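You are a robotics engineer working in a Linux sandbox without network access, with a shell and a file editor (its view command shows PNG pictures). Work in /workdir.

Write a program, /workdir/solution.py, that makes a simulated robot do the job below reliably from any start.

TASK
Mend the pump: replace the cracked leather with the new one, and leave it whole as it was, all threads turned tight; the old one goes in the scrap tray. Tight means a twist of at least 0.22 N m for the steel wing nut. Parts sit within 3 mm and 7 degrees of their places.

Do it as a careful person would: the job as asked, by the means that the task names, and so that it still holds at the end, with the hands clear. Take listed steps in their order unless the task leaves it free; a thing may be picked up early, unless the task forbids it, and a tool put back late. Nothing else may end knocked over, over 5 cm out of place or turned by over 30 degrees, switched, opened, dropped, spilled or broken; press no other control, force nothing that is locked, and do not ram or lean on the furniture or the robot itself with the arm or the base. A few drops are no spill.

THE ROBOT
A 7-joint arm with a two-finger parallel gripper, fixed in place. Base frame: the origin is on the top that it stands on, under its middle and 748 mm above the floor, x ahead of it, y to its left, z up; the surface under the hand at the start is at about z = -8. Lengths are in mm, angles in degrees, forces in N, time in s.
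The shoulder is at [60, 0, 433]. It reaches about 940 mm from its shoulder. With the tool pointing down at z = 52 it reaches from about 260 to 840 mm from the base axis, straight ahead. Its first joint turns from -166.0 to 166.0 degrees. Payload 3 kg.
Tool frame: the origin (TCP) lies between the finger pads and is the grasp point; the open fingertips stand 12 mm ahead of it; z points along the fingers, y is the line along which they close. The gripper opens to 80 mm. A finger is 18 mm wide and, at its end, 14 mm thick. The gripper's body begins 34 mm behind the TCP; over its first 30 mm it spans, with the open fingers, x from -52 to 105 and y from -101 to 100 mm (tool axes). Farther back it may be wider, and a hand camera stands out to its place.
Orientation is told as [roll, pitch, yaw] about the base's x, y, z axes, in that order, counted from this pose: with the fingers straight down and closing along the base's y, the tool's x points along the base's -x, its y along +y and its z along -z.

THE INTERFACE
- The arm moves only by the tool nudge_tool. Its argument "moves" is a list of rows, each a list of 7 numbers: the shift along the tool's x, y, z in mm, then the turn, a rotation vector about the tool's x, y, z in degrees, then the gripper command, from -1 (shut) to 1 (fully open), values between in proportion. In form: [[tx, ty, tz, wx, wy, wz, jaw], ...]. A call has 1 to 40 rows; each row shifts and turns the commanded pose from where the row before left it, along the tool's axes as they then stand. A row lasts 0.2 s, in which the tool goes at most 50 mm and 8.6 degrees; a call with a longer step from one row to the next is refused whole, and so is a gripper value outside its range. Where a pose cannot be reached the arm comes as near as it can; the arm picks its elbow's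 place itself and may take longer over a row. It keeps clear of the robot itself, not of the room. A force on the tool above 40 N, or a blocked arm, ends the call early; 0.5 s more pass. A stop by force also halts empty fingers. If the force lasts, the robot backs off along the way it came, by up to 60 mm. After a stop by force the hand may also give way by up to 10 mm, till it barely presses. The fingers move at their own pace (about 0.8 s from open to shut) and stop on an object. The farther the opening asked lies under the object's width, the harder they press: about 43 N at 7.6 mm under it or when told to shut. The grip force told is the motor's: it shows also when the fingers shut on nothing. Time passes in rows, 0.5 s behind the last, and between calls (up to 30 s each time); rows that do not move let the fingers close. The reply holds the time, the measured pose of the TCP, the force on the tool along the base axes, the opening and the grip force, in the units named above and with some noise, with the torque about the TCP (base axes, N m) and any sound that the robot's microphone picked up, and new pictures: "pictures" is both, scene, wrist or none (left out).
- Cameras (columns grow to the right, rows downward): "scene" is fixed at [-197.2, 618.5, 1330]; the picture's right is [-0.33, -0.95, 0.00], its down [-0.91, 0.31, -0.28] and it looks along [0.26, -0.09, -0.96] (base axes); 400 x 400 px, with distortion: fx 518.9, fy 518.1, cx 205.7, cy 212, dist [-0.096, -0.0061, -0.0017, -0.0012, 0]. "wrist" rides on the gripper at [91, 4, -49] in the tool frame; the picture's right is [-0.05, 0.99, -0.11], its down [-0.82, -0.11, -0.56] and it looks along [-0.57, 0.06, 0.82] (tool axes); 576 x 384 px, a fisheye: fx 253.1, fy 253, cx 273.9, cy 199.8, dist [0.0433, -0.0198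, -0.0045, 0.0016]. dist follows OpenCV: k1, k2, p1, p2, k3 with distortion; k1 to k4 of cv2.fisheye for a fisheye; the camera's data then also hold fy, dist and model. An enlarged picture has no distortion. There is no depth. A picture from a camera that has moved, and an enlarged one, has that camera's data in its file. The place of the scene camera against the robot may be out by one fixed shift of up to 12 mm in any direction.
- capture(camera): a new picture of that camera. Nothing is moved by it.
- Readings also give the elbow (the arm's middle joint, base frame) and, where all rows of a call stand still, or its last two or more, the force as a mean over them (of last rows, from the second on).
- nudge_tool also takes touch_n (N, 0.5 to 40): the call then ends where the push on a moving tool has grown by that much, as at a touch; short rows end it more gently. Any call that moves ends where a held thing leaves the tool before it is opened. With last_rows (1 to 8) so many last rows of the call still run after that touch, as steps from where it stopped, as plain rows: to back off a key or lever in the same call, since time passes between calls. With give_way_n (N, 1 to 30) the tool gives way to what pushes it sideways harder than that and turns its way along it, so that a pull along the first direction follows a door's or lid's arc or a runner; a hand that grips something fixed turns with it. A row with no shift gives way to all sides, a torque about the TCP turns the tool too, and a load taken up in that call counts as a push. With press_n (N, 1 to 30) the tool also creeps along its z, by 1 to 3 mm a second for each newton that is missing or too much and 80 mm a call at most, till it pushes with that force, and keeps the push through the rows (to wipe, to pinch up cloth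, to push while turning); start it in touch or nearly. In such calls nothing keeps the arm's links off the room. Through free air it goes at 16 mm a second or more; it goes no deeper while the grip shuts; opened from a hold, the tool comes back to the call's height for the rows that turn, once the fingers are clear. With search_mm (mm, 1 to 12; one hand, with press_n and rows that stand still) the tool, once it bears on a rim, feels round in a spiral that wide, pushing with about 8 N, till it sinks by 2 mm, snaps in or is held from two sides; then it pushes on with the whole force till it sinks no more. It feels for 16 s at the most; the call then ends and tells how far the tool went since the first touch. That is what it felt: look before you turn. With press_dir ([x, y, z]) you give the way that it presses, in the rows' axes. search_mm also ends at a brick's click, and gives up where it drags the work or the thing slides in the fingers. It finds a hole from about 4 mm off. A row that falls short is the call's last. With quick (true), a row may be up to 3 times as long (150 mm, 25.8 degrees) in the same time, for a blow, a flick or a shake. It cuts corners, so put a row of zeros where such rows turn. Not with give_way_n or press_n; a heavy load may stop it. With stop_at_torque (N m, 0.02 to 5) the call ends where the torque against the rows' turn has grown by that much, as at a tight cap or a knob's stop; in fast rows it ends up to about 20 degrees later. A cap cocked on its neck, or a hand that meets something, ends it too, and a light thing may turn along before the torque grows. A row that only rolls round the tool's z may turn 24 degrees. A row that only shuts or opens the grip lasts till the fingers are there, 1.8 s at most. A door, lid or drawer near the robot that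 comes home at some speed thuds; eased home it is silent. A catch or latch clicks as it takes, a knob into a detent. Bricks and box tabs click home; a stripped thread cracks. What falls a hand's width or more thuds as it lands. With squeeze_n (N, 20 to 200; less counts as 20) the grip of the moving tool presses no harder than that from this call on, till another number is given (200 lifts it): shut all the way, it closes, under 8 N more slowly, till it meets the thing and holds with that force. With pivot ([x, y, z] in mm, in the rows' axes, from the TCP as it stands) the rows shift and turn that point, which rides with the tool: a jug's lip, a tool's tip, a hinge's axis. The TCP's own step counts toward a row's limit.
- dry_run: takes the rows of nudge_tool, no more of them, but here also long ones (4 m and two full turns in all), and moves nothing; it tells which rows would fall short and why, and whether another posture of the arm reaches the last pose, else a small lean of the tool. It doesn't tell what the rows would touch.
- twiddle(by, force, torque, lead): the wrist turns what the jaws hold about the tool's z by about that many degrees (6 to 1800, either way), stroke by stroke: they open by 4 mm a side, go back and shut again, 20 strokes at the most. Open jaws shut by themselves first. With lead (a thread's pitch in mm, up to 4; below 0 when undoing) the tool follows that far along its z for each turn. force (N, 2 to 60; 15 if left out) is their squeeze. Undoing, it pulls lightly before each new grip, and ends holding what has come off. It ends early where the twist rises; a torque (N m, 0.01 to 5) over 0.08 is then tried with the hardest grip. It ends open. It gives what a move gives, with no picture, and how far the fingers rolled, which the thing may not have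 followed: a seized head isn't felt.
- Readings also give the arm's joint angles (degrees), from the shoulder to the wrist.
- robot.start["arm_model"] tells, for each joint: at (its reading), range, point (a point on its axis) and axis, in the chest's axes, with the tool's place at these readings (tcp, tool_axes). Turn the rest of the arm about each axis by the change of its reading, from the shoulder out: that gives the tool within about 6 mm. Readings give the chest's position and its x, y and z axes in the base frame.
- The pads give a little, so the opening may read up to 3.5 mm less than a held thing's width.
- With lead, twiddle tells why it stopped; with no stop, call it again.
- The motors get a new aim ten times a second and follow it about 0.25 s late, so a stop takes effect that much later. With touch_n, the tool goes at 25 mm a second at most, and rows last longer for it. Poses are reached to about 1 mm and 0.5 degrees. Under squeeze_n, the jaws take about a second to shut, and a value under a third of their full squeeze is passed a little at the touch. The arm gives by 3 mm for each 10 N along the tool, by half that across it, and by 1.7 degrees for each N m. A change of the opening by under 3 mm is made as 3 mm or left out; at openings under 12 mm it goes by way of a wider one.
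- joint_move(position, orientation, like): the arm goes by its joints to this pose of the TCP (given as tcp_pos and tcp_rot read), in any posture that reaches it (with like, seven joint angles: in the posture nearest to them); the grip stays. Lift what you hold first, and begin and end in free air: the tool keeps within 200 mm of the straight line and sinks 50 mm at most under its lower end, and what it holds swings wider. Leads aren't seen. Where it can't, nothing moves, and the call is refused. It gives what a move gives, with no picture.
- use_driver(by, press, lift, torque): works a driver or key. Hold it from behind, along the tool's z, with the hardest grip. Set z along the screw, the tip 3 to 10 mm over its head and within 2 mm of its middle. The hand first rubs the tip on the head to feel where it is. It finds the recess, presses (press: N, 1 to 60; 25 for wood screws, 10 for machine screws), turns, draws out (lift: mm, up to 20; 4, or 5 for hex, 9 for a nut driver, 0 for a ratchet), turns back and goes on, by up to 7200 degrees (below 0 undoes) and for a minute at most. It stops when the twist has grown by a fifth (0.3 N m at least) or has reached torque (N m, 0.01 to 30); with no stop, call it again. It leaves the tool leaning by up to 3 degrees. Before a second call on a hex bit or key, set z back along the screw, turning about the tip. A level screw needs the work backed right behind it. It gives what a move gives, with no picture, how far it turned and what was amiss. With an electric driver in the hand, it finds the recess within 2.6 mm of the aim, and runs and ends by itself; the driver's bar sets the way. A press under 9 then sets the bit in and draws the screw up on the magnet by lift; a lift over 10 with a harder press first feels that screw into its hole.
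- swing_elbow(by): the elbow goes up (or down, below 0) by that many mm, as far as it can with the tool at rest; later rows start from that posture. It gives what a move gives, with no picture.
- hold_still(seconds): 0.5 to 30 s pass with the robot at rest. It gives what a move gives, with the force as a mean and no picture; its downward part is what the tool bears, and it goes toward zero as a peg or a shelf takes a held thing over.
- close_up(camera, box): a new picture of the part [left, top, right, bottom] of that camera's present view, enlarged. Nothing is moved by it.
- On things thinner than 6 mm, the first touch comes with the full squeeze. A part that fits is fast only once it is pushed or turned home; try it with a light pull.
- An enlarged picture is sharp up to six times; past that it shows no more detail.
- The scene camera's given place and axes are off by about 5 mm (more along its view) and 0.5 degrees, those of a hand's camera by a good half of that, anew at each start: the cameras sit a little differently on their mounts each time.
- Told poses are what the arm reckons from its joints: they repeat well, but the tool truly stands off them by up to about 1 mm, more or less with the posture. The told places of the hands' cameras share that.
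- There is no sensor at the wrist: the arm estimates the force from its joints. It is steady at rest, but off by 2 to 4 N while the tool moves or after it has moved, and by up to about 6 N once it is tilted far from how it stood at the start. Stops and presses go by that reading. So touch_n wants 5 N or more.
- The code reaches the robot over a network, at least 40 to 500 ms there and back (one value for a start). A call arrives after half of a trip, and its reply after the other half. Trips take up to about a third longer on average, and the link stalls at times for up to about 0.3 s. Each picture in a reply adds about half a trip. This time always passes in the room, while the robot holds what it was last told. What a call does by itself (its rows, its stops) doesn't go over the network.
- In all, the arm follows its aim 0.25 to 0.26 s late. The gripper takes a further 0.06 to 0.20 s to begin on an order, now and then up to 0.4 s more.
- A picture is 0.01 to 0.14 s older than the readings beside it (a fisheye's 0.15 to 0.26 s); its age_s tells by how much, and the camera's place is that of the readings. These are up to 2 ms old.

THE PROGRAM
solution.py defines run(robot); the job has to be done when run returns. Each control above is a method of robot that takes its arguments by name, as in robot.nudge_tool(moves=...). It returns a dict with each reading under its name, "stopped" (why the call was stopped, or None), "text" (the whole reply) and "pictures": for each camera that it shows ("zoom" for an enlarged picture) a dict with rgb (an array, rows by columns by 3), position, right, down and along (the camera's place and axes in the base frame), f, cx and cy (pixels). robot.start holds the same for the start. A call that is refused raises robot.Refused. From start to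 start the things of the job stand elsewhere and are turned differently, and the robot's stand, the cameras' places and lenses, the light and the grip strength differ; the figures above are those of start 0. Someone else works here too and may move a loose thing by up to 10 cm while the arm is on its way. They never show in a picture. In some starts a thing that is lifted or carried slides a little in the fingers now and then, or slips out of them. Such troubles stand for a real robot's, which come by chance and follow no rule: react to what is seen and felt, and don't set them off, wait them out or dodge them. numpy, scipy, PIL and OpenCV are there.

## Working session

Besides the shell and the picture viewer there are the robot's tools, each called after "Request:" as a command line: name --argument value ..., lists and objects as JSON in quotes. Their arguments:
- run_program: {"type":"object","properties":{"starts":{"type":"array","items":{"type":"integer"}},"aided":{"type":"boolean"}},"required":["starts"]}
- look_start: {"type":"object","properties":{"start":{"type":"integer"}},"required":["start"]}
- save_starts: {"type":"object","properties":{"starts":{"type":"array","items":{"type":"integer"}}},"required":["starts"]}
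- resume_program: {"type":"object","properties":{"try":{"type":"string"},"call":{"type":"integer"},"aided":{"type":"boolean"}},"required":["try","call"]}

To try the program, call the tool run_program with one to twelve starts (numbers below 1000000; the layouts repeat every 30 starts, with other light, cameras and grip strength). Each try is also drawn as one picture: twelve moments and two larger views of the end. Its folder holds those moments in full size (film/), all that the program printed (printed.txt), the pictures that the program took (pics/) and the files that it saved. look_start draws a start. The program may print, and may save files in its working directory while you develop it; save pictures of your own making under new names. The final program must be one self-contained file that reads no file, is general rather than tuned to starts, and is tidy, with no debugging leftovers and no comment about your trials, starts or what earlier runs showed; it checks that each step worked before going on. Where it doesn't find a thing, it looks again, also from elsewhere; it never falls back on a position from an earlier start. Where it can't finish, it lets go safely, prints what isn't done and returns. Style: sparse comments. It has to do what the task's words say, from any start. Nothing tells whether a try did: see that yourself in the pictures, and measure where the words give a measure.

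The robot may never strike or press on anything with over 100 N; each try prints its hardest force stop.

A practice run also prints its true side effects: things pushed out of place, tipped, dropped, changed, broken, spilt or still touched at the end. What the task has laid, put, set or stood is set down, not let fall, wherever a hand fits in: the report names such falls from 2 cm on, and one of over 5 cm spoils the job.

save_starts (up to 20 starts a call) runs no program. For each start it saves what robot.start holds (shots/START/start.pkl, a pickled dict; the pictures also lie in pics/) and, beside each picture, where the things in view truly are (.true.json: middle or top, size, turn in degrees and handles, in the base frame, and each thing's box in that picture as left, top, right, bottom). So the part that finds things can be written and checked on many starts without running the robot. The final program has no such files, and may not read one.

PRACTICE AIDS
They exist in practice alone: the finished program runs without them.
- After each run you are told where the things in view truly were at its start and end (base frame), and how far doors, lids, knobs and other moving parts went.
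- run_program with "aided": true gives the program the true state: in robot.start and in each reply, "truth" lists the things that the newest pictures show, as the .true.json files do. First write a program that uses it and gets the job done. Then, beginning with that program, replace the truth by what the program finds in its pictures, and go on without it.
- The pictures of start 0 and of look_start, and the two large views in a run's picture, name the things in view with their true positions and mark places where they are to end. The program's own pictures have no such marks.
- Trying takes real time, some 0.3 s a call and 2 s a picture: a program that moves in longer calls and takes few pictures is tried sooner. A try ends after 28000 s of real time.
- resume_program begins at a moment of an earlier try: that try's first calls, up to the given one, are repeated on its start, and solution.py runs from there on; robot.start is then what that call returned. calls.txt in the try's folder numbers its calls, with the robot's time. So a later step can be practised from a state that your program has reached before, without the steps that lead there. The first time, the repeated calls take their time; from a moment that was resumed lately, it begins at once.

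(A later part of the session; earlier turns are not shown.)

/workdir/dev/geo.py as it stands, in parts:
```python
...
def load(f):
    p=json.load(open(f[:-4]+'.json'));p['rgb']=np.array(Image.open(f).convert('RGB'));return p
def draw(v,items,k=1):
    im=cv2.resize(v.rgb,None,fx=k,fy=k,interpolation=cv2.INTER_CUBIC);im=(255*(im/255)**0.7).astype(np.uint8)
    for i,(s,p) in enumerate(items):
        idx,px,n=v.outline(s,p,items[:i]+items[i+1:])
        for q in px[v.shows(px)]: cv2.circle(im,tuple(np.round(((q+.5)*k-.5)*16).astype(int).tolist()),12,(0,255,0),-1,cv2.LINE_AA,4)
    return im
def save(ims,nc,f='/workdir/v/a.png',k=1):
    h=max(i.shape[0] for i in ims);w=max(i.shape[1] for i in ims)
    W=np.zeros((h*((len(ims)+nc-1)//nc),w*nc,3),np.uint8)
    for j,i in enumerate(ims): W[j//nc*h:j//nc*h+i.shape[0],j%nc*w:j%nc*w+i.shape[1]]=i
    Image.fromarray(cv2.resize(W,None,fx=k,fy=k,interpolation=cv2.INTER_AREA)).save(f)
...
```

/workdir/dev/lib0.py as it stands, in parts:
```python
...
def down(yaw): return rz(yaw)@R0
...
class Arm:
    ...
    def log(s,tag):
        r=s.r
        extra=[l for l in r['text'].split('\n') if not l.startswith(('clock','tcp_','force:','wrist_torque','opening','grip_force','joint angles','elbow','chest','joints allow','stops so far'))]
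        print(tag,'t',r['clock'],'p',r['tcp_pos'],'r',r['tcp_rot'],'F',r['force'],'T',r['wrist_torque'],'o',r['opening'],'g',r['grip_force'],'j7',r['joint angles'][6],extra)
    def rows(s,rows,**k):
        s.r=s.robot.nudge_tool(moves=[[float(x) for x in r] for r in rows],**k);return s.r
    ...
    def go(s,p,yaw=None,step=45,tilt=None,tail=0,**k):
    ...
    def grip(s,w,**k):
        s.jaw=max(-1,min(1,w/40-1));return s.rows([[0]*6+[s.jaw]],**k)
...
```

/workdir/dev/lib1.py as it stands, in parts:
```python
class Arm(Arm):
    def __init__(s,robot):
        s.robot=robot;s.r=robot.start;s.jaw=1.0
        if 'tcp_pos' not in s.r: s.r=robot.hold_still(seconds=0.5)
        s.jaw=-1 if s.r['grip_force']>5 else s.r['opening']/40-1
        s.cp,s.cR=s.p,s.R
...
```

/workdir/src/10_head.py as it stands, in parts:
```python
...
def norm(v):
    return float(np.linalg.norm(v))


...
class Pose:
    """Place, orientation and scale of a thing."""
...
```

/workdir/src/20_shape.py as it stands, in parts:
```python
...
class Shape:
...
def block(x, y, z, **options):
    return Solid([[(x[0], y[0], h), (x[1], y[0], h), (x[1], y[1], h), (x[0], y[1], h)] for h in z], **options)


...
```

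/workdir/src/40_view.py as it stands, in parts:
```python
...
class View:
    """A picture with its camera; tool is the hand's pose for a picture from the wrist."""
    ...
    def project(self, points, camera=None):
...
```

```bash
cd /workdir && cat dev/e5.py dev/e7.py dev/e9.py; cat dev/geofit.py | head -120
```

```text
def run(robot):
    a=Arm(robot);tr=robot.start['truth'];a.scene=robot.start['pictures']['scene']
    b=things(tr,'brass pump barrel')[0];c=np.array(b['centre']);yaw=b['yaw']
    f=things(tr,'hand pump foot')[0];s=f['size'][0]/156;zt=f['foot_top_z'][0]
    Rp=rz(yaw);h=things(tr,'blue pump head')[0];top=h['foot_top_z'][1]
    nuts=sorted(things(tr,'steel wing nut'),key=lambda t:-(Rp.T@t['centre'])[0])
    def state(name,n):
        t=robot.capture(camera='wrist')['truth']
        if not things(t,name): print('    none',name,[x['name'] for x in t]);return None
        q=min(things(t,name),key=lambda t:np.linalg.norm(t['centre']-n))
        print('    ',name,q['centre'],q['yaw'],q['tilt'],q['foot_top_z'])
        return q
    def spot(x,y): return (c+Rp@[x,y,0])[:2]
    def survey(tag,P,rad,zz):
        out=[]
        for cy,back,tilt in((180,30,0),(100,30,0),(100,120,35)):
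            d=rz(yaw+cy)@[1,0,0]
            a.go([*(P-d*back)[:2],zz if not tilt else zz-40],yaw+cy,tilt=rz(yaw+cy)@[0,-tilt,0],tail=1)
            out.append((a.r['tcp_pos'],a.r['tcp_rot'],a.zoom(P,rad),a.truth))
        a.go([*P[:2],max(zz,300)],yaw+140)
        pickle.dump(out,open(tag+'.pkl','wb'))
    a.go([*a.p[:2],400])
    for k,q in enumerate(nuts):
        n=np.array(q['centre']);z0=q['foot_top_z'][0]
        a.go([*n[:2],350],yaw+180);a.grip(17.5*s)
        zf=max(top-34+3,z0+10*s+13.5);zu=z0+19*s+12+4
        yc=np.degrees(np.arctan2(n[1],n[0]-60))+20
        for i in range(8):
            y=yc-105+wrap(q['yaw']-yc+105-60,180)+60
            a.go([*n[:2],zu+i*0.7],y);a.go([*n[:2],zu+i*0.7],y)
            j=a.jaw;dz=zu-zf;t=yc+110-y
            a.rows([[0,0,dz/2,0,0,0,j]]*2+[[0]*6+[j]]+[[0,0,0,0,0,-t/11,j]]*11+[[0,0,0,0,0,0,j],[0,0,0,0,0,15,j]]+[[0,0,-dz/2,0,0,0,j]]*2);a.log('fork')
            q=state('steel wing nut',n)
        for i in range(10):
            y=yc-90+wrap(q['yaw']-yc+90,180)
            z=q['foot_top_z'][0];a.grip(22*s)
            a.go([*n[:2],z+19*s+16],y)
            a.go([*n[:2],max(top-31,z+16)],step=5);a.grip(0,squeeze_n=200);a.log('shut')
            a.rows([[0,0,-0.08,0,0,-20,-1]]*9)
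            a.rows([[0,0,-1,0,0,0,-1]]*4,touch_n=6);a.log('pull')
            if not a.r['stopped']:break
            a.grip(22*s)
            a.go([*n[:2],z+19*s+16])
            q=state('steel wing nut',n)
        a.go([*n[:2],260]);state('steel wing nut',a.p);a.zoom(a.p,30)
        P=spot(60-120*k,-130)
        a.go([*P,260],yaw+180);a.go([*P,zt+35]);a.go([*P,zt+5],step=2,touch_n=6);a.log('set')
        a.grip(32);a.go([*P,zt+100]);state('steel wing nut',a.p)
        if k==0:
            a.go([*P,260]);survey('nut',np.array([*P,zt+10]),30,130)
        a.go([*P,300])
    a.go([*c[:2],300],yaw+180);a.grip(60)
    a.go([*c[:2],top+30]);a.go([*c[:2],top-10*s],step=10);a.grip(0);a.log('knob')
    a.go([*c[:2],top+10],step=2);a.log('lift');state('blue pump head',a.p)
    a.go([*c[:2],top+60],tail=3);a.log('lift');state('blue pump head',a.p);a.zoom(a.p-[0,0,40],90);a.szoom(a.p-[0,0,60],90)
    P=spot(0,-240)
    a.go([*P,top+60]);a.go([*P,zt+90]);a.go([*P,zt+55],step=2,touch_n=6);a.log('set');a.grip(60)
    a.go([*P,200]);state('blue pump head',a.p);survey('head',np.array([*P,zt+30]),100,180)
    a.go([*c[:2],300],yaw+180);a.grip(80)
    survey('open1',np.array([*c[:2],80]),110,240)
    bt=b['foot_top_z'][1]
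    a.go([*c[:2],220],yaw+180);a.go([*c[:2],bt-5],step=10);a.grip(0);a.log('barrel')
    a.go([*c[:2],bt+15],step=2);a.log('lift');a.go([*c[:2],bt+140],tail=3);a.log('lift');state('brass pump barrel',a.p);a.zoom(a.p-[0,0,30],60)
    P=spot(150,-180)
    a.go([*P,bt+140]);a.go([*P,zt+100]);a.go([*P,zt+60],step=2,touch_n=6);a.log('set');a.grip(80)
    a.go([*P,200]);state('brass pump barrel',a.p);survey('barrel',np.array([*P,zt+40]),60,190)
    a.go([*c[:2],300],yaw+180)
    survey('open2',np.array([*c[:2],60]),120,240)
    survey('socket',np.array([*c[:2],40]),45,230)
    survey('stud',np.array([*nuts[0]['centre'][:2],f['foot_top_z'][1]]),20,230)
    print(a.truth)
    a.rows([[0]*6+[1]])
def run(robot):
    a=Arm(robot);a.scene=robot.capture(camera='scene')['pictures']['scene']
    c=np.array([85.1,-559.4,0]);yaw=126;s=1.072;zt=-9.2;Rp=rz(yaw);hy=yaw+143
    def state(name,n):
        t=robot.capture(camera='wrist')['truth']+robot.capture(camera='scene')['truth']
        if not things(t,name): print('    none',name);return None
        q=min(things(t,name),key=lambda t:np.linalg.norm(t['centre']-n))
        print('    ',name,q['centre'],q['yaw'],q['tilt'],q['foot_top_z'])
        return q
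    def snap(tag,P,rad):
        pickle.dump((a.r['tcp_pos'],a.r['tcp_rot'],a.r['opening'],a.zoom(P,rad),a.truth),open(tag+'.pkl','wb'))
    def pick(P,z,y,w):
        a.go([*P[:2],280],y);a.grip(w+12);a.go([*P[:2],z+110],y);a.go([*P[:2],z+25],y,touch_n=8);a.log(' above');a.go([*P[:2],z],y,touch_n=8);a.grip(0,squeeze_n=100);a.log('pick')
        a.go([*P[:2],z+20],y,step=3);a.go([*P[:2],280],y,step=15)
    def put(tag,P,z,y,w,rad):
        a.go([*P[:2],280],y);a.go([*P[:2],max(z+40,170)],y);a.go([*P[:2],z+32],y,touch_n=8);snap(tag,a.p-[0,0,rad*0.5],rad);a.go([*P[:2],z-4],y,step=2,touch_n=7);a.log('put %.1f'%z);a.grip(w+12);a.go([*P[:2],z+110],y,step=15);snap(tag+'_after',[*P[:2],z-rad/2],rad)
    zl=zt+62*s+1
    pick(c,zl,hy,19);put('old',[264,-738],-5+22*s+1,hy+30,19,50);state('cracked leather',a.p);a.go([*a.p[:2],280])
    a.go([*c[:2],300],hy)
    pick([-58,-284],22*s+1,hy,19);put('new',c,zl,hy,19,50);state('new leather',a.p);a.go([*a.p[:2],280])
    pick([142.8,-331.7],zt+80*s-2,hy,54);put('barrel',c,zt+124*s-2,hy,54,100);state('brass pump barrel',a.p);a.go([*a.p[:2],280])
    pick([278.4,-419.1],zt+68*s,hy,30);put('head',c,zt+178*s,hy,30,110);state('blue pump head',a.p);a.go([*a.p[:2],280])
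    n=c+Rp@[58*s,0,0]
    pick([154.2,-434.4],zt+18,yaw+180,19)
    a.go([*n[:2],200],yaw+250);a.go([*n[:2],zt+147.3*s+18+8],yaw+250);snap('nut',a.p-[0,0,20],35)
    a.log('hover')
def run(robot):
    a=Arm(robot);tr=robot.start['truth'];a.scene=robot.start['pictures']['scene']
    L=things(tr,'new leather')[0];P=np.array([*L['centre'][:2],L['foot_top_z'][1]+1])
    az=np.degrees(np.arctan2(P[1],P[0]-60));print('P',P,'az',az,np.hypot(P[0]-60,P[1]))
    out=rz(az)@[1,0,0]
    a.go([*a.p[:2],400]);H=np.array([60,0,350])+out*330;a.go(H,az);a.grip(32);a.log('pre')
    for dy in(-90,0,45,90,135,180):
        R=down(az+dy)
        w=Rot.from_matrix(a.cR.T@R).as_rotvec(degrees=True)
        if dy==180:w=np.array([0,0,-180.])
        rows=[[0,0,0,*w,a.jaw],[*(R.T@(P+[0,0,100]-a.cp)),0,0,0,a.jaw],[0,0,100,0,0,0,a.jaw]]
        r=robot.dry_run(moves=[[float(x) for x in q] for q in rows]);print(dy,r['text'][:420], list(r) if dy==0 else '')
    a.szoom(P,220)
from geo import *
X={};SIG={}
def par(n,v,sig): X[n]=v;SIG[n]=sig
fixed=dict(fx=90,hx=74,br=25,lr=25,hz0=124,wh=22,stz=147.3,w3z=22,kz3=188,lh=4)
for k,v in G.items(): par('g.'+k,v,0.001 if k in fixed else 2)
def obj(n,p,yaw,sy=2):
    for i,c in enumerate('xyz'):par(n+'.'+c,p[i],2)
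    par(n+'.a',yaw,sy)
def pose(X,n,s,z0=0): return Pose([X[n+'.x'],X[n+'.y'],X[n[0]+'foot.z']+X[s]*{'9l':40,'8n1':134.4,'8n2':134.4}.get(n,0)],rz(X[n+'.a']),X[s])@Pose([0,0,-z0])
V=[]
def add(pic,m,items,station):
    if station+'.0' not in X:
        for i in range(3):par(f'{station}.{i}',0,0.15)
    V.append((View(pic),m,items,station))
for m in('m8','m9'):
    for i in range(6):par(f'{m}.{i}',0,3 if i<3 else .4)
par('s8',1.083,.005);par('s9',1.073,.005)
for n in('foot','head','barrel'):obj('8'+n,[399,-304,-6.3],123,2 if n!='barrel' else .01)
obj('8n1',[433,-357,139],123);obj('8n2',[365,-251,139],123)
it8=[(n,'8'+n,'s8',0) for n in('foot','head','barrel')]+[('nut','8n1','s8',0),('nut','8n2','s8',0)]
for i,f in enumerate(sorted(glob.glob('/workdir/runs/004_start8/pics/*zoom.png'))):add(load(f),'m8',it8,'st8_%d'%(i//3))
obj('9foot',[85,-560,-9],126);obj('9bin',[85,-560,-9],126,.01);obj('9b',[143,-332,-9],126,.01);obj('9head',[278.8,-419,-9],126);obj('9n1',[154,-435,-9],126);obj('9l',[85,-560,34],126,.01)
F=('foot','9foot','s9',0);L=('leather','9l','s9',0)
for t,items in dict(head=[('head','9head','s9',110)],barrel=[('barrel','9b','s9',44)],nut=[('nut','9n1','s9',0)],open1=[F,('barrel','9bin','s9',0)],open2=[F,L],socket=[F,L],stud=[F,L]).items():
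    for i,v in enumerate(pickle.load(open(f'/workdir/runs/010_start9/{t}.pkl','rb'))):add(v[2],'m9',items,f'st9{t}{i}')
X0=dict(X);X.update({'m8.1':2.4,'m8.2':1.7,'m8.4':.3,'m9.1':2.6,'m9.2':1.5});keys=list(X);sig=np.array([SIG[k] for k in keys])
def cam(X,v,m,st): return (v.told@Pose([X[f'{m}.{i}'] for i in range(3)],turn([X[f'{m}.{i}'] for i in range(3,6)]))).moved([X[f'{st}.{i}'] for i in range(3)])
for it,(mm,geo) in enumerate([(1.5,0),(1.5,0),(1,0),(1,0),(1,0),(1,0),(1,1),(1,1),(1,1),(.7,1),(.7,1),(.5,1),(.4,1),(.3,1)]):
    S=shapes({k:X['g.'+k] for k in G});M=[]
    for v,m,items,st in V:
        v.camera=cam(X,v,m,st);its=[(S[i[0]],pose(X,*i[1:])) for i in items]
        for j,(s,p) in enumerate(its):
            idx,px,n=v.outline(s,p,its[:j]+its[j+1:]);ok=v.shows(px,8);idx,px,n=idx[ok],px[ok],n[ok]
            if len(idx)<3:continue
            sc=np.linalg.norm(v.project(p(s.points[idx])+v.camera.R[:,0])-px,axis=1);reach=max(1,mm*np.median(sc))
            d,c=v.nearest_edges(px,n,reach)
            M.append((v,m,st,items[j],idx,px+d[:,None]*n,n,c/(1+(d/(0.7*reach))**2)/np.hypot(.7,0.15*sc),d/sc,c))
    def res(X,S):
        return np.concatenate([w*np.sum(n*(v.project(pose(X,*i[1:])(S[i[0]].points[idx]),cam(X,v,m,st))-q),1) for v,m,st,i,idx,q,n,w,_,_ in M])
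    r=res(X,S);J=np.zeros((len(r),len(keys)),np.float32)
    for j,k in enumerate(keys):
        Y=dict(X);Y[k]+=1e-6
        if k[:2]=='g.':
            if geo:
                col=(res(Y,shapes({k:Y['g.'+k] for k in G}))-r)/1e-6;col[abs(col)>100]=0;J[:,j]=col
        else:J[:,j]=(res(Y,S)-r)/1e-6
    J=J.astype(float)/3;r=r/3
    dx=np.linalg.solve(J.T@J+np.diag(sig**-2),-J.T@r-np.array([X[k]-X0[k] for k in keys])/sig**2)
    for k,d in zip(keys,dx):X[k]+=d
    print(it,len(r),np.median(abs(np.concatenate([m[8][m[9]>.4] for m in M]))))
print({k[2:]:round(float(v),2) for k,v in X.items() if k[:2]=='g.'})
print({k:round(float(v),3 if k[0]=='s' else 2) for k,v in X.items() if k[:2] not in('g.','st')})
print(np.round([v for k,v in X.items() if k[:2]=='st'],1))
json.dump({k:X['g.'+k] for k in G},open('/workdir/dev/geo.json','w'))
S=shapes({k:X['g.'+k] for k in G})
ims=[draw(v,[(S[i[0]],pose(X,*i[1:])) for i in items],2) for v,m,items,st in V]
pickle.dump(ims,open('/tmp/ims.pkl','wb'))
```

```bash
cd /workdir && ls shots/26 shots/26/* && cat shots/26/pics/*scene.true.json | head -150; python3 -c "
import pickle
s=pickle.load(open('shots/26/start.pkl','rb'))
print(s.keys()); 
import pprint; pprint.pprint(s['arm_model']); print(s['text'])"
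```

```text
shots/26/start.pkl

shots/26:
pics
start.pkl

shots/26/pics:
000_scene.json
000_scene.png
000_scene.true.json
000_wrist.json
000_wrist.png
000_wrist.true.json
{"time_s": 0.0, "things": [{"name": "hand pump foot", "centre": [273.0, 333.0, 65.0], "size": [179.0, 147.0, 147.0], "yaw": -65.0, "tilt": 0, "foot_top_z": [-8.0, 139.0], "box": [166, 194, 226, 252]}, {"name": "new leather", "centre": [201.0, 21.0, 13.0], "size": [50.0, 50.0, 22.0], "yaw": -94.0, "tilt": 0, "foot_top_z": [2.0, 24.0], "box": [263, 170, 274, 180]}, {"name": "brass pump barrel", "centre": [261.0, 327.0, 76.0], "size": [50.0, 50.0, 80.0], "yaw": -65.0, "tilt": 0, "foot_top_z": [36.0, 116.0], "box": [190, 196, 210, 220]}, {"name": "blue pump head", "centre": [244.0, 319.0, 140.0], "size": [147.0, 90.0, 78.0], "yaw": -65.0, "tilt": 0, "foot_top_z": [102.0, 179.0], "box": [185, 165, 226, 207]}, {"name": "steel wing nut", "centre": [237.0, 379.0, 137.0], "size": [42.0, 18.0, 22.0], "yaw": -65.0, "tilt": 0, "foot_top_z": [126.0, 148.0], "box": [193, 187, 201, 202]}, {"name": "steel wing nut", "centre": [285.0, 274.0, 137.0], "size": [42.0, 18.0, 22.0], "yaw": -65.0, "tilt": 0, "foot_top_z": [126.0, 148.0]}, {"name": "scrap", "top": [263.0, 554.0, -4.0], "size": [125.0, 111.0], "yaw": -93.0}, {"name": "scrap tray", "centre": [263.0, 554.0, 6.0], "size": [131.0, 118.0, 28.0], "yaw": -93.0, "tilt": 0, "foot_top_z": [-8.0, 20.0], "box": [111, 250, 184, 307]}, {"name": "hand pump leaflet", "centre": [506.0, 296.0, 125.0], "size": [420.0, 193.0, 265.0], "yaw": -95.0, "tilt": 0, "foot_top_z": [-8.0, 257.0], "box": [43, 80, 198, 249]}]}dict_keys(['stopped', 'text', 'clock', 'tcp_pos', 'tcp_rot', 'force', 'wrist_torque', 'opening', 'grip_force', 'joint angles', 'elbow', 'chest position', 'chest axes', 'pictures',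 'arm_model'])
{'at': [70.56, -5.26, 3.81, 141.72, 0.56, 43.6, 73.87],
 'axis': [[0.0, 0.0, 1.0],
          [-0.943, 0.3328, 0.0],
          [-0.0305, -0.0864, 0.9958],
          [-0.9629, 0.2697, -0.0061],
          [0.19, 0.662, -0.725],
          [-0.961, 0.2765, 0.0006],
          [-0.001, -0.001, -1.0]],
 'point': [[60.0, 0.0, 0.0],
           [60.0, 0.0, 0.0],
           [50.4, -27.3, 314.7],
           [72.5, 51.8, 322.3],
           [161.2, 363.7, 100.7],
           [161.2, 363.7, 100.7],
           [185.5, 448.2, -6.4]],
 'range': [[-164.0, 164.0],
           [-99.0, 99.0],
           [-164.0, 164.0],
           [6.0, 174.0],
           [-164.0, 164.0],
           [-33.0, 179.0],
           [-209.0, 119.0]],
 'slides': [False, False, False, False, False, False, False],
 'tcp': [185.4, 448.1, -106.4],
 'tool_axes': [[-1.0, -0.0013, 0.001],
               [-0.0013, 1.0, -0.001],
               [-0.001, -0.001, -1.0]]}
clock: 0.0
tcp_pos: [185.4, 448.2, 326.4]
tcp_rot: [-0.1, 0.1, 0.1]
force: [0.0, -0.1, 0.3]
wrist_torque: [0.01, 0.0, 0.0]
opening: 80.0
grip_force: 0.1
joint angles: [70.6, -5.3, 3.8, 141.7, 0.6, 43.6, 73.9]
elbow: [72.1, 52.1, 755.1]
chest position: [0.1, 0.1, 433.0]
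chest axes: [[1.0, 0.0, 0.0], [0.0, 1.0, 0.0], [0.0, 0.0, 1.0]]
```

View /workdir/start0/pics/000_scene.png

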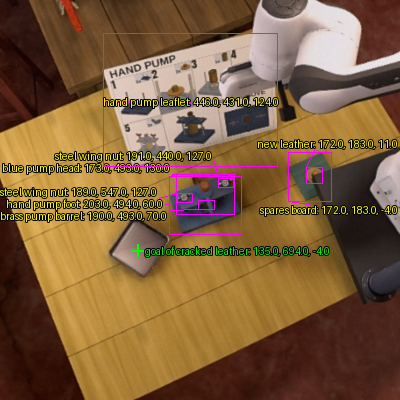

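```bash
cd /workdir && cat runs/013_start26/printed.txt; cat runs/013_start17/printed.txt; ls runs/013_start26 runs/013_start26/*/; python3 - <<'E'
import json,numpy as np
for n in range(30):
    T={}
    for c in('scene','wrist'):
        for t in json.load(open(f'shots/{n}/pics/000_{c}.true.json'))['things']:T[t['name']]=t
    if 'new leather' in T:
        c=T['new leather']['centre'];print(n,c,round(np.hypot(c[0]-60,c[1])),round(np.degrees(np.arctan2(c[1],c[0]-60))),T['new leather']['size'][0],T['new leather']['tilt'])
    else: print(n,'--',list(T))
E
```

```text
P [201.  21.  25.] az 8.471144633014832 142.55525244620065
pre t 5.0 p [386.2, 48.7, 350.1] r [0.0, 0.0, 8.5] F [-0.9, 0.5, 0.4] T [-0.22, -0.04, 0.06] o 31.5 g 0.1 j7 20.0 ['mean force: [-0.9, 0.51, 0.46]']
-90 would fall short: row 2, 3 (row 2: joint 4, 7 at its end (1 is at the shoulder); short by 209.0 mm and 0.0 degrees; no clear posture reaches the last pose from here) 
0 would fall short: row 2, 3 (row 2: the arm would meet the robot's body; short by 197.0 mm and 0.0 degrees; no clear posture reaches the last pose from here) ['stopped', 'text', 'would fall short', 'truth', 'pictures']
45 would fall short: row 2, 3 (row 2: the arm would meet the robot's body; short by 197.0 mm and 0.0 degrees; no clear posture reaches the last pose from here) 
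90 would fall short: row 2, 3 (row 2: the arm would meet the robot's body; short by 197.0 mm and 0.0 degrees; no clear posture reaches the last pose from here) 
135 would fall short: row 2, 3 (row 2: the arm would meet the robot's body; short by 197.0 mm and 0.0 degrees; no clear posture reaches the last pose from here; it does with the tool turned by [-24.0, 18.0, 0.0] degrees about the base axes) 
180 would fall short: row 2, 3 (row 2: the arm would meet the robot's body; short by 207.0 mm and 0.0 degrees; no clear posture reaches the last pose from here; it does with the tool turned by [15.0, 2.0, 0.0] degrees about the base axes) 
P [216.  56.  33.] az 19.74683660542612 165.74679484080528
pre t 5.9 p [370.3, 111.7, 350.4] r [0.0, 0.0, 19.6] F [-0.1, 0.0, -0.5] T [-0.21, -0.07, 0.03] o 32.4 g 0.0 j7 16.5 ['mean force: [-0.13, 0.13, -0.41]']
-90 would fall short: row 2, 3 (row 2: joint 4, 7 at its end (1 is at the shoulder); short by 187.0 mm and 0.0 degrees; no clear posture reaches the last pose from here; it does with the tool turned by [-10.0, 28.0, 0.0] degrees about the base axes) 
0 would fall short: row 2, 3 (row 2: the arm would meet the robot's body; short by 173.0 mm and 0.0 degrees; no clear posture reaches the last pose from here; it does with the tool turned by [-10.0, 28.0, 0.0] degrees about the base axes) ['stopped', 'text', 'would fall short', 'truth', 'pictures']
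45 would fall short: row 2, 3 (row 2: the arm would meet the robot's body; short by 173.0 mm and 0.0 degrees; no clear posture reaches the last pose from here; it does with the tool turned by [-10.0, 28.0, 0.0] degrees about the base axes) 
90 would fall short: row 2, 3 (row 2: the arm would meet the robot's body; short by 173.0 mm and 0.0 degrees; no clear posture reaches the last pose from here; it does with the tool turned by [-10.0, 28.0, 0.0] degrees about the base axes) 
135 would fall short: row 2, 3 (row 2: the arm would meet the robot's body; short by 173.0 mm and 0.0 degrees; another posture of the arm reaches the last pose) 
180 would fall short: row 2, 3 (row 2: the arm would meet the robot's body; short by 182.0 mm and 0.0 degrees; another posture of the arm reaches the last pose) 
runs/013_start26:
calls.txt
film
film.png
pics
printed.txt
solution.py

runs/013_start26/film/:
00_0s.png
01_0s.png
02_0s.png
03_5s.png
04_5s.png
05_5s.png
06_5s.png
07_5s.png
08_5s.png
09_6s.png
10_6s.png
11_6s.png

runs/013_start26/pics/:
000_scene.json
000_scene.png
000_wrist.json
000_wrist.png
011_zoom.json
011_zoom.png
0 [172.0, 183.0, 11.0] 215 59 46.0 0
1 [-11.0, 255.0, 14.0] 265 106 46.0 0
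2 [222.0, 132.0, 19.0] 209 39 48.0 0
3 [-74.0, 302.0, 12.0] 330 114 48.0 0
4 [228.0, -21.0, 15.0] 169 -7 51.0 0
5 [68.0, 276.0, 20.0] 276 88 52.0 0
6 [300.0, -29.0, 14.0] 242 -7 47.0 0
7 [187.0, 251.0, 13.0] 281 63 54.0 0
8 [251.0, -19.0, 14.0] 192 -6 54.0 0
9 [-58.0, -284.0, 12.0] 308 -113 54.0 0
10 [29.0, 236.0, 14.0] 238 97 47.0 0
11 [175.0, 107.0, 14.0] 157 43 53.0 0
12 [-75.0, 274.0, 17.0] 305 116 49.0 0
13 [-49.0, 272.0, 12.0] 293 112 48.0 0
14 [-41.0, 289.0, 13.0] 306 109 47.0 0
15 [-21.0, 285.0, 15.0] 296 106 51.0 0
16 [-35.0, 253.0, 12.0] 270 111 49.0 0
17 [216.0, 56.0, 20.0] 166 20 52.0 0
18 [-20.0, 262.0, 15.0] 274 107 48.0 0
19 [-74.0, 257.0, 12.0] 290 118 53.0 0
20 [-10.0, 243.0, 19.0] 253 106 54.0 0
21 [255.0, -147.0, 18.0] 244 -37 54.0 0
22 [234.0, -32.0, 13.0] 177 -10 52.0 0
23 [-76.0, 265.0, 12.0] 298 117 51.0 0
24 [-27.0, 240.0, 16.0] 255 110 49.0 0
25 [43.0, 246.0, 16.0] 247 94 48.0 0
26 [201.0, 21.0, 13.0] 143 8 50.0 0
27 [172.0, 160.0, 15.0] 195 55 50.0 0
28 [19.0, 257.0, 16.0] 260 99 53.0 0
29 [-109.0, 241.0, 14.0] 294 125 50.0 0
```

```bash
cd /workdir && python3 mont.py v/a.png 3 runs/013_start26/pics/000_scene.png runs/013_start26/pics/011_zoom.png runs/013_start17/pics/000_scene.png runs/013_start17/pics/011_zoom.png shots/11/pics/000_scene.png shots/4/pics/000_scene.png; cat mont.py
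```

```text
import sys
from PIL import Image
out=sys.argv[1]; nc=int(sys.argv[2]); fs=sys.argv[3:]
ims=[Image.open(f).convert('RGB') for f in fs]
w=max(i.width for i in ims);h=max(i.height for i in ims)
W=Image.new('RGB',(w*nc,h*((len(ims)+nc-1)//nc)))
for k,i in enumerate(ims): W.paste(i,((k%nc)*w,(k//nc)*h))
W.save(out)
```

View /workdir/v/a.png

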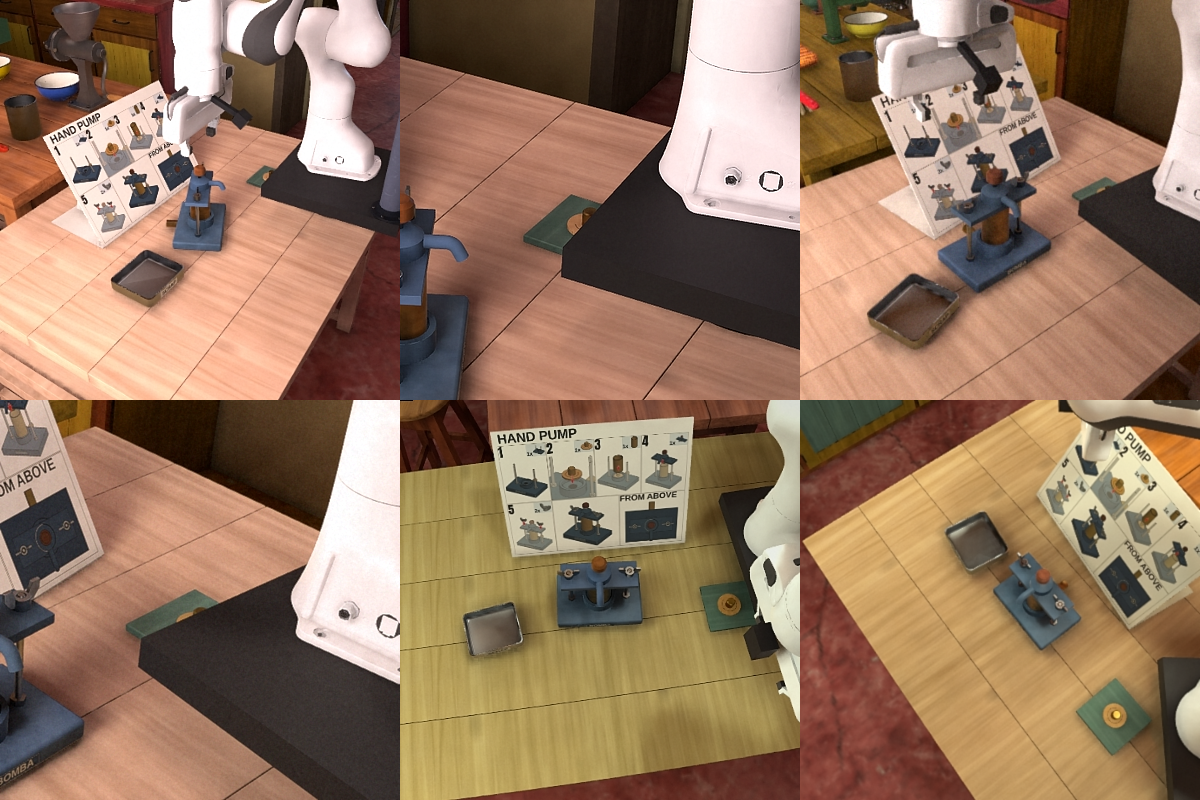

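View /workdir/runs/013_start26/film.png

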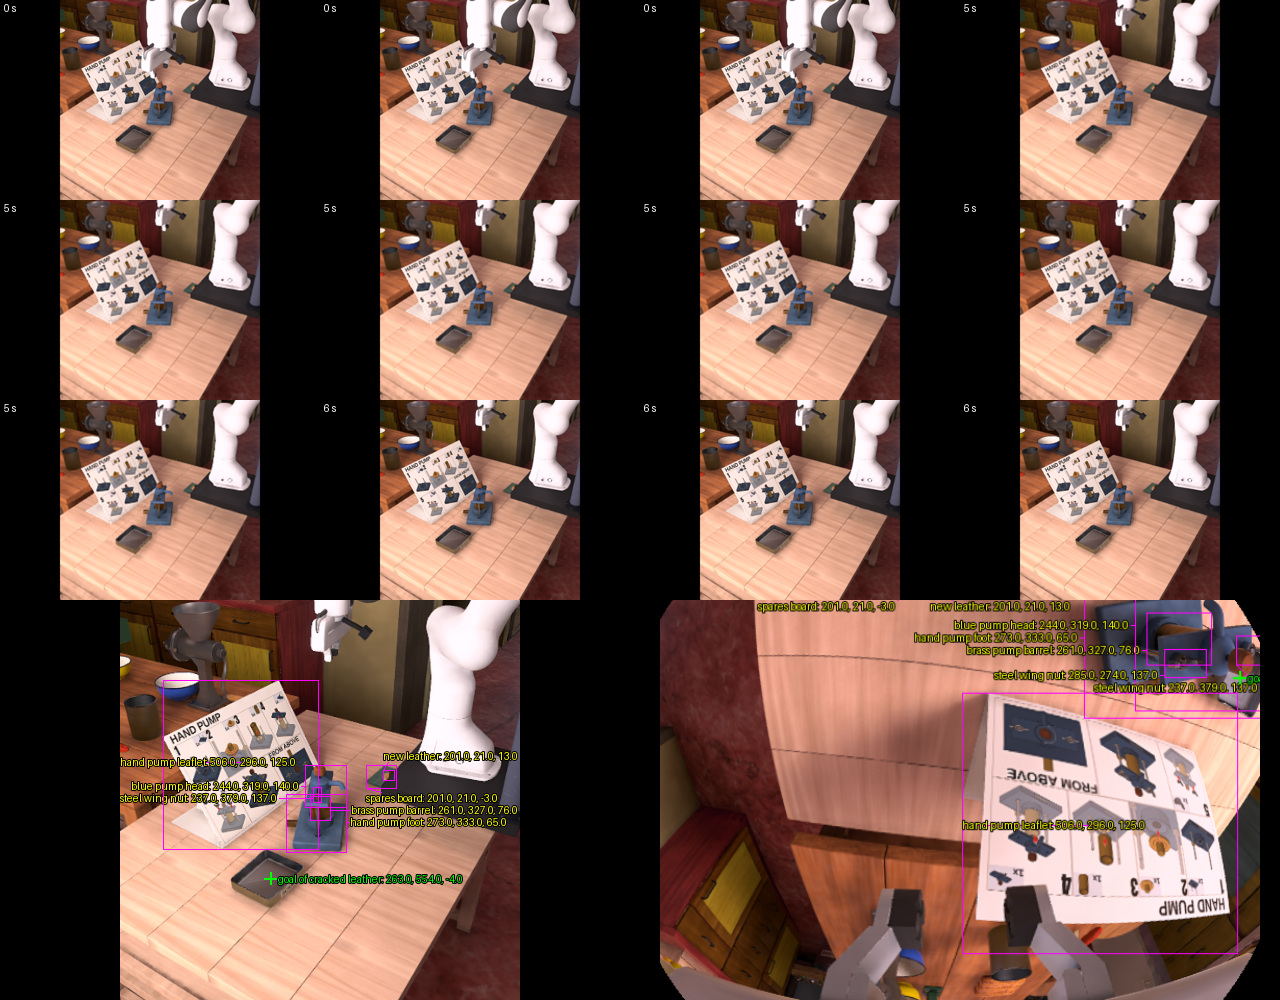

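```bash
cd /workdir && cat > /tmp/a.py <<'E'
import sys;sys.path.insert(0,'dev')
from geo import *
from scipy.optimize import least_squares
def back(v,px,z):
    r=least_squares(lambda q:v.project(np.array([q[0],q[1],z]))-px,[100,100]);return r.x.round()
v=View(load('runs/013_start26/pics/011_zoom.png'))
print(back(v,[162,247],100),[ (z,back(v,[162,277],z)) for z in(0,50,60,70)],back(v,[270,129],100))
v=View(load('runs/013_start17/pics/011_zoom.png'))
print(back(v,[140,240],100),[ (z,back(v,[140,265],z)) for z in(0,50,60,70)],back(v,[310,163],100))
slab=Shape(block((-200,130),(-180,180),(70,100)))
ims=[]
for n in(0,4,9,11,17,26):
    v=View(load(f'shots/{n}/pics/000_scene.png'));ims.append(draw(v,[(slab,Pose([0,0,0]))],1.25))
save(ims,3)
E
python3 /tmp/a.py
```

```text
[151. 230.] [(0, array([188., 140.])), (50, array([159., 208.])), (60, array([153., 221.])), (70, array([147., 235.]))] [152. -40.]
[139. 230.] [(0, array([204., 160.])), (50, array([157., 208.])), (60, array([148., 217.])), (70, array([138., 227.]))] [141.  -5.]
```

View /workdir/v/a.png

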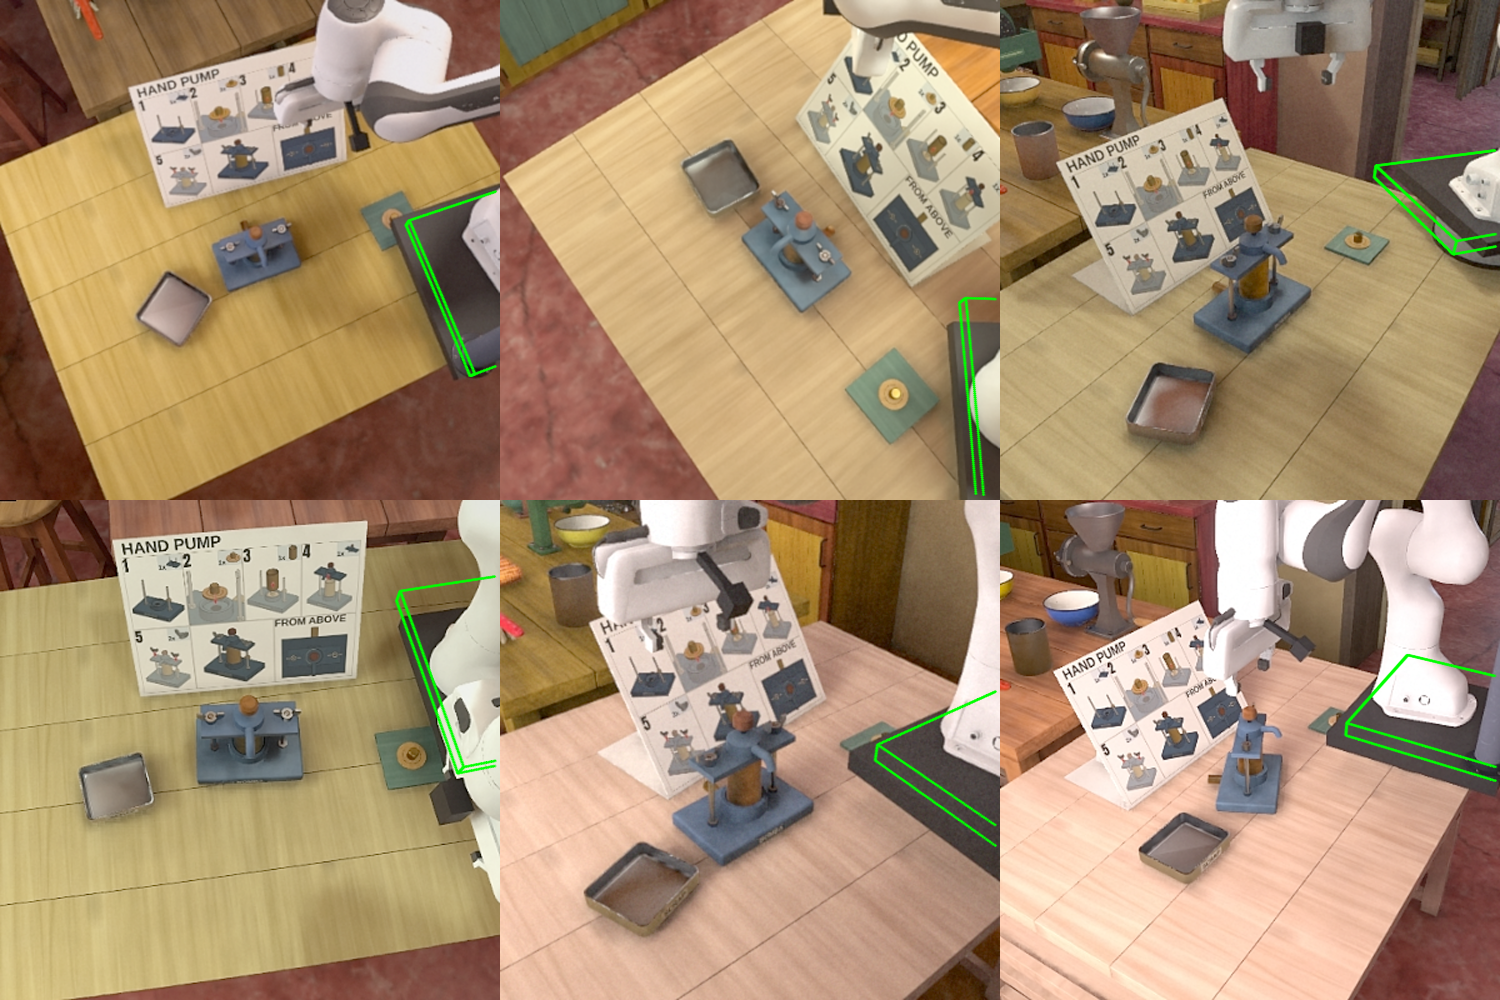

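```bash
cd /workdir && cat > /tmp/a.py <<'E'
import sys;sys.path.insert(0,'dev')
from geo import *
slab=Shape(block((-200,145),(-130,230),(68,100),spacing=12))
ims=[]
for n in range(30):
    v=View(load(f'shots/{n}/pics/000_scene.png'));im=draw(v,[(slab,Pose([0,0,0]))],1)[:,140:].copy();cv2.putText(im,str(n),(5,390),0,1,(255,0,0),2);ims.append(im)
save(ims[:18],6);save(ims[18:],6,'v/b.png')
E
python3 /tmp/a.py
```

```text
(no output)
```

View /workdir/v/a.png

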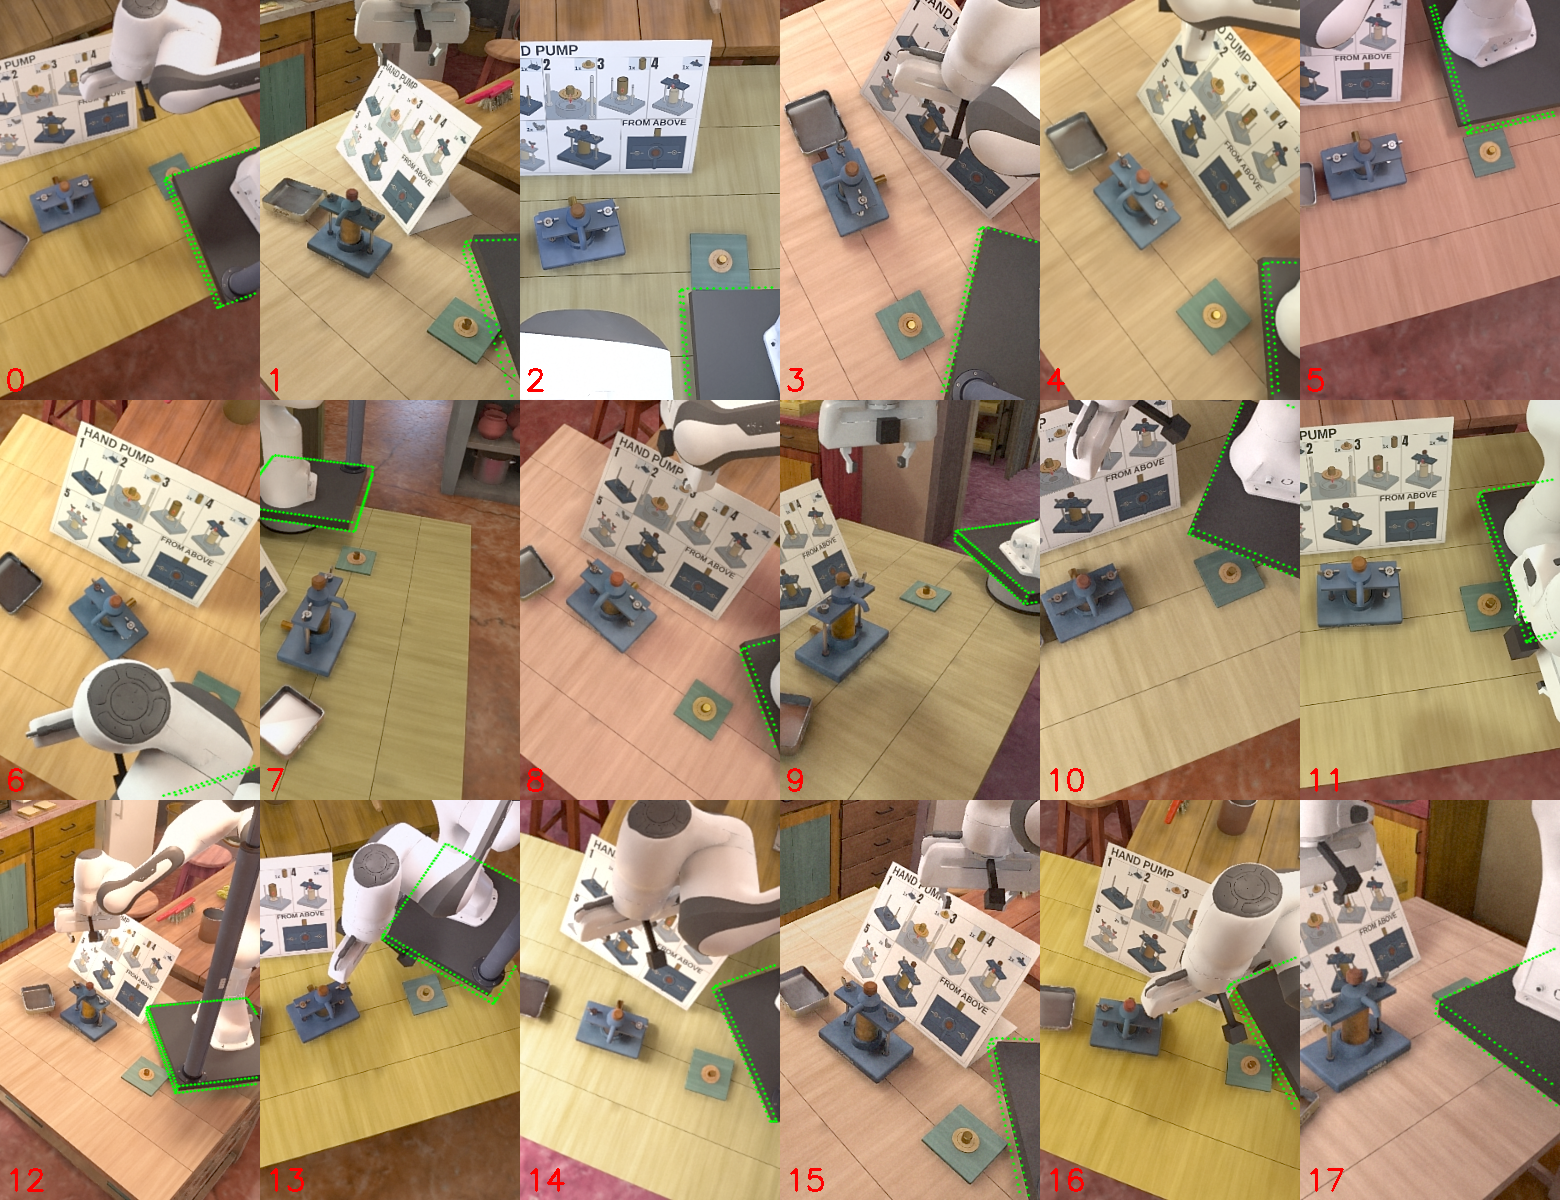

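View /workdir/v/b.png

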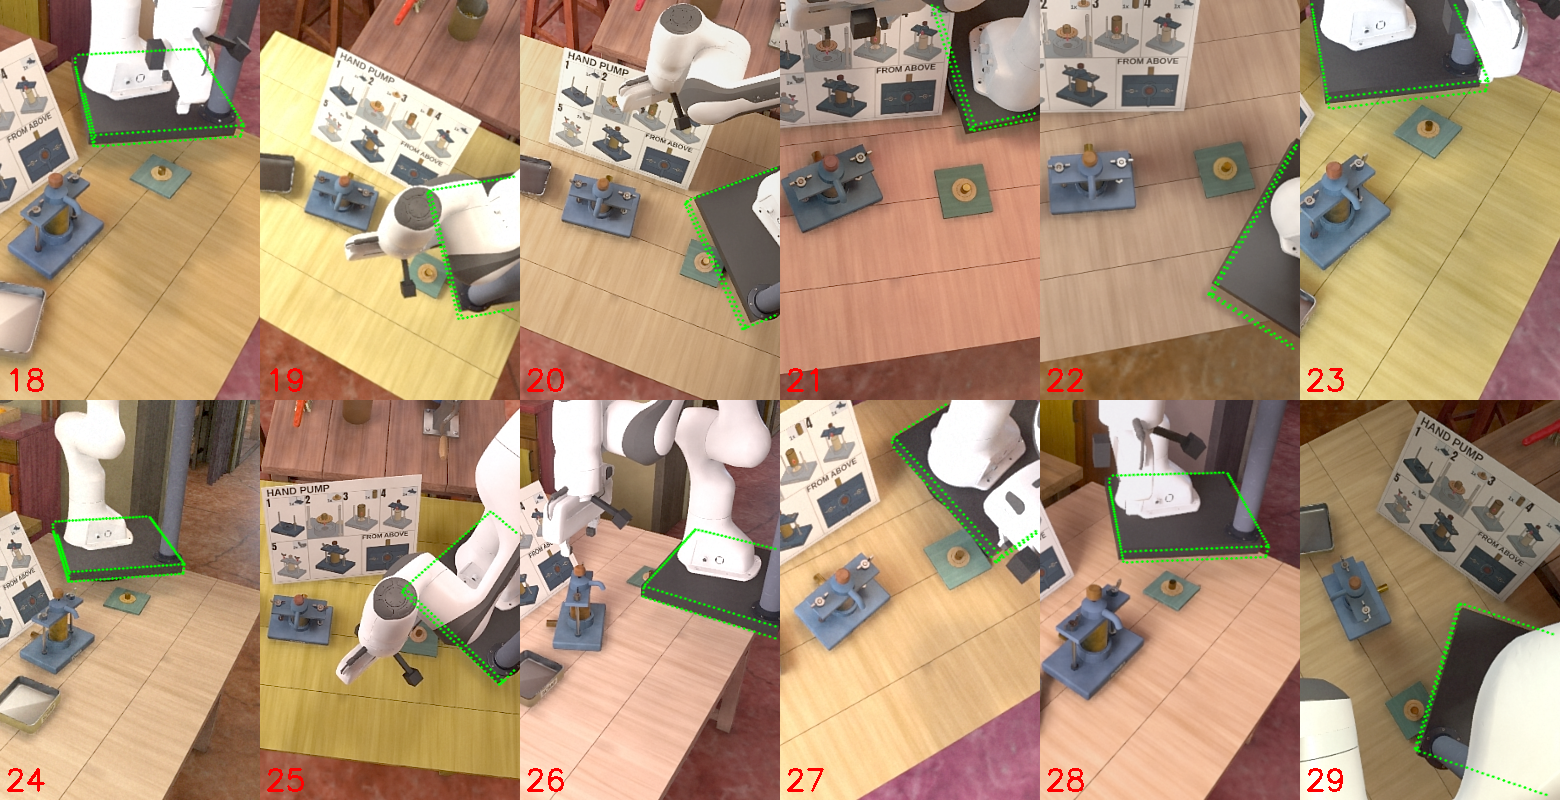

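```bash
cd /workdir
sed -i "s|else s.r\['opening'\]/40-1|else min(1,s.r['opening']/40-1)|" dev/lib1.py
python3 - <<'E'
import json,numpy as np
from scipy.spatial.transform import Rotation as Rot
rz=lambda a:Rot.from_euler('z',a,degrees=True).as_matrix()
Ls=[]
for n in range(30):
    T={}
    for c in('scene','wrist'):
        for t in json.load(open(f'shots/{n}/pics/000_{c}.true.json'))['things']:T[t['name']]=t
    l=T['hand pump leaflet'];R=rz(l['yaw']);o=[]
    for k in('brass pump barrel','scrap tray','new leather'):
        o.append((R.T@(np.array(T[k]['centre'])-l['centre'])+[0,96,0])[:2].round().astype(int).tolist() if k in T else None)
    print(n,l['size'],(l['yaw']-T['hand pump foot']['yaw']+180)%360-180,o)
    Ls.append([*T['new leather']['centre'][:2],T['new leather']['foot_top_z'][1]])
open('dev/e10.py','w').write('LS=%r\n'%Ls+'''
def run(robot):
    a=Arm(robot)
    a.go([*a.p[:2],400]);az0=60;H=np.array([60,0,350])+rz(az0)@[380,0,0];a.go(H,az0+150);a.grip(32);a.log('pre')
    for n,P in enumerate(LS):
        P=np.array(P);az=np.degrees(np.arctan2(P[1],P[0]-60))
        d=P[:2]-np.clip(P[:2],[-200,-130],[142,225]);h=np.degrees(np.arctan2(d[1],d[0]));out=rz(h)@[1,0,0];res=[]
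        for lean in(0,10,15,20,25,30):
            R=rz(h)@Rot.from_euler('y',lean,degrees=True).as_matrix()@down(180)
            way=[(np.array([60,0,350])+rz(t)@[380,0,0],down(t+150)) for t in np.linspace(az0,az,6)[1:]]
            way+=[(P+out*120+[0,0,100],R),(P-R[:,2]*40,R),(P,R)]
            p,Q=a.cp,a.cR;rows=[]
            for p1,Q1 in way:
                rows.append([*(Q.T@(p1-p)),*Rot.from_matrix(Q.T@Q1).as_rotvec(degrees=True),a.jaw]);p,Q=p1,Q1
            r=robot.dry_run(moves=[[float(x) for x in q] for q in rows]);t=r['text']
            if n==0 and lean==30:print(r)
            import re
            m=re.search(r'\\(row (\\d+): (.*?); short by ([\\d.]+)',t)
            res.append('ok' if not m else m[1]+':'+('body' if 'body' in m[2] else m[2][:9])+':'+m[3])
        print(n,P,round(np.linalg.norm(d)),round(h),res)
''')
E
cat dev/lib0.py dev/lib1.py dev/e10.py > solution.py
```

```text
0 [420.0, 193.0, 265.0] -4.0 [[-49, -163], None, [262, -165]]
1 [420.0, 193.0, 265.0] -32.0 [[194, -150], None, [482, -37]]Traceback (most recent call last):
  File "<stdin>", line 9, in <module>
KeyError: 'hand pump leaflet'
cat: dev/e10.py: No such file or directory
```

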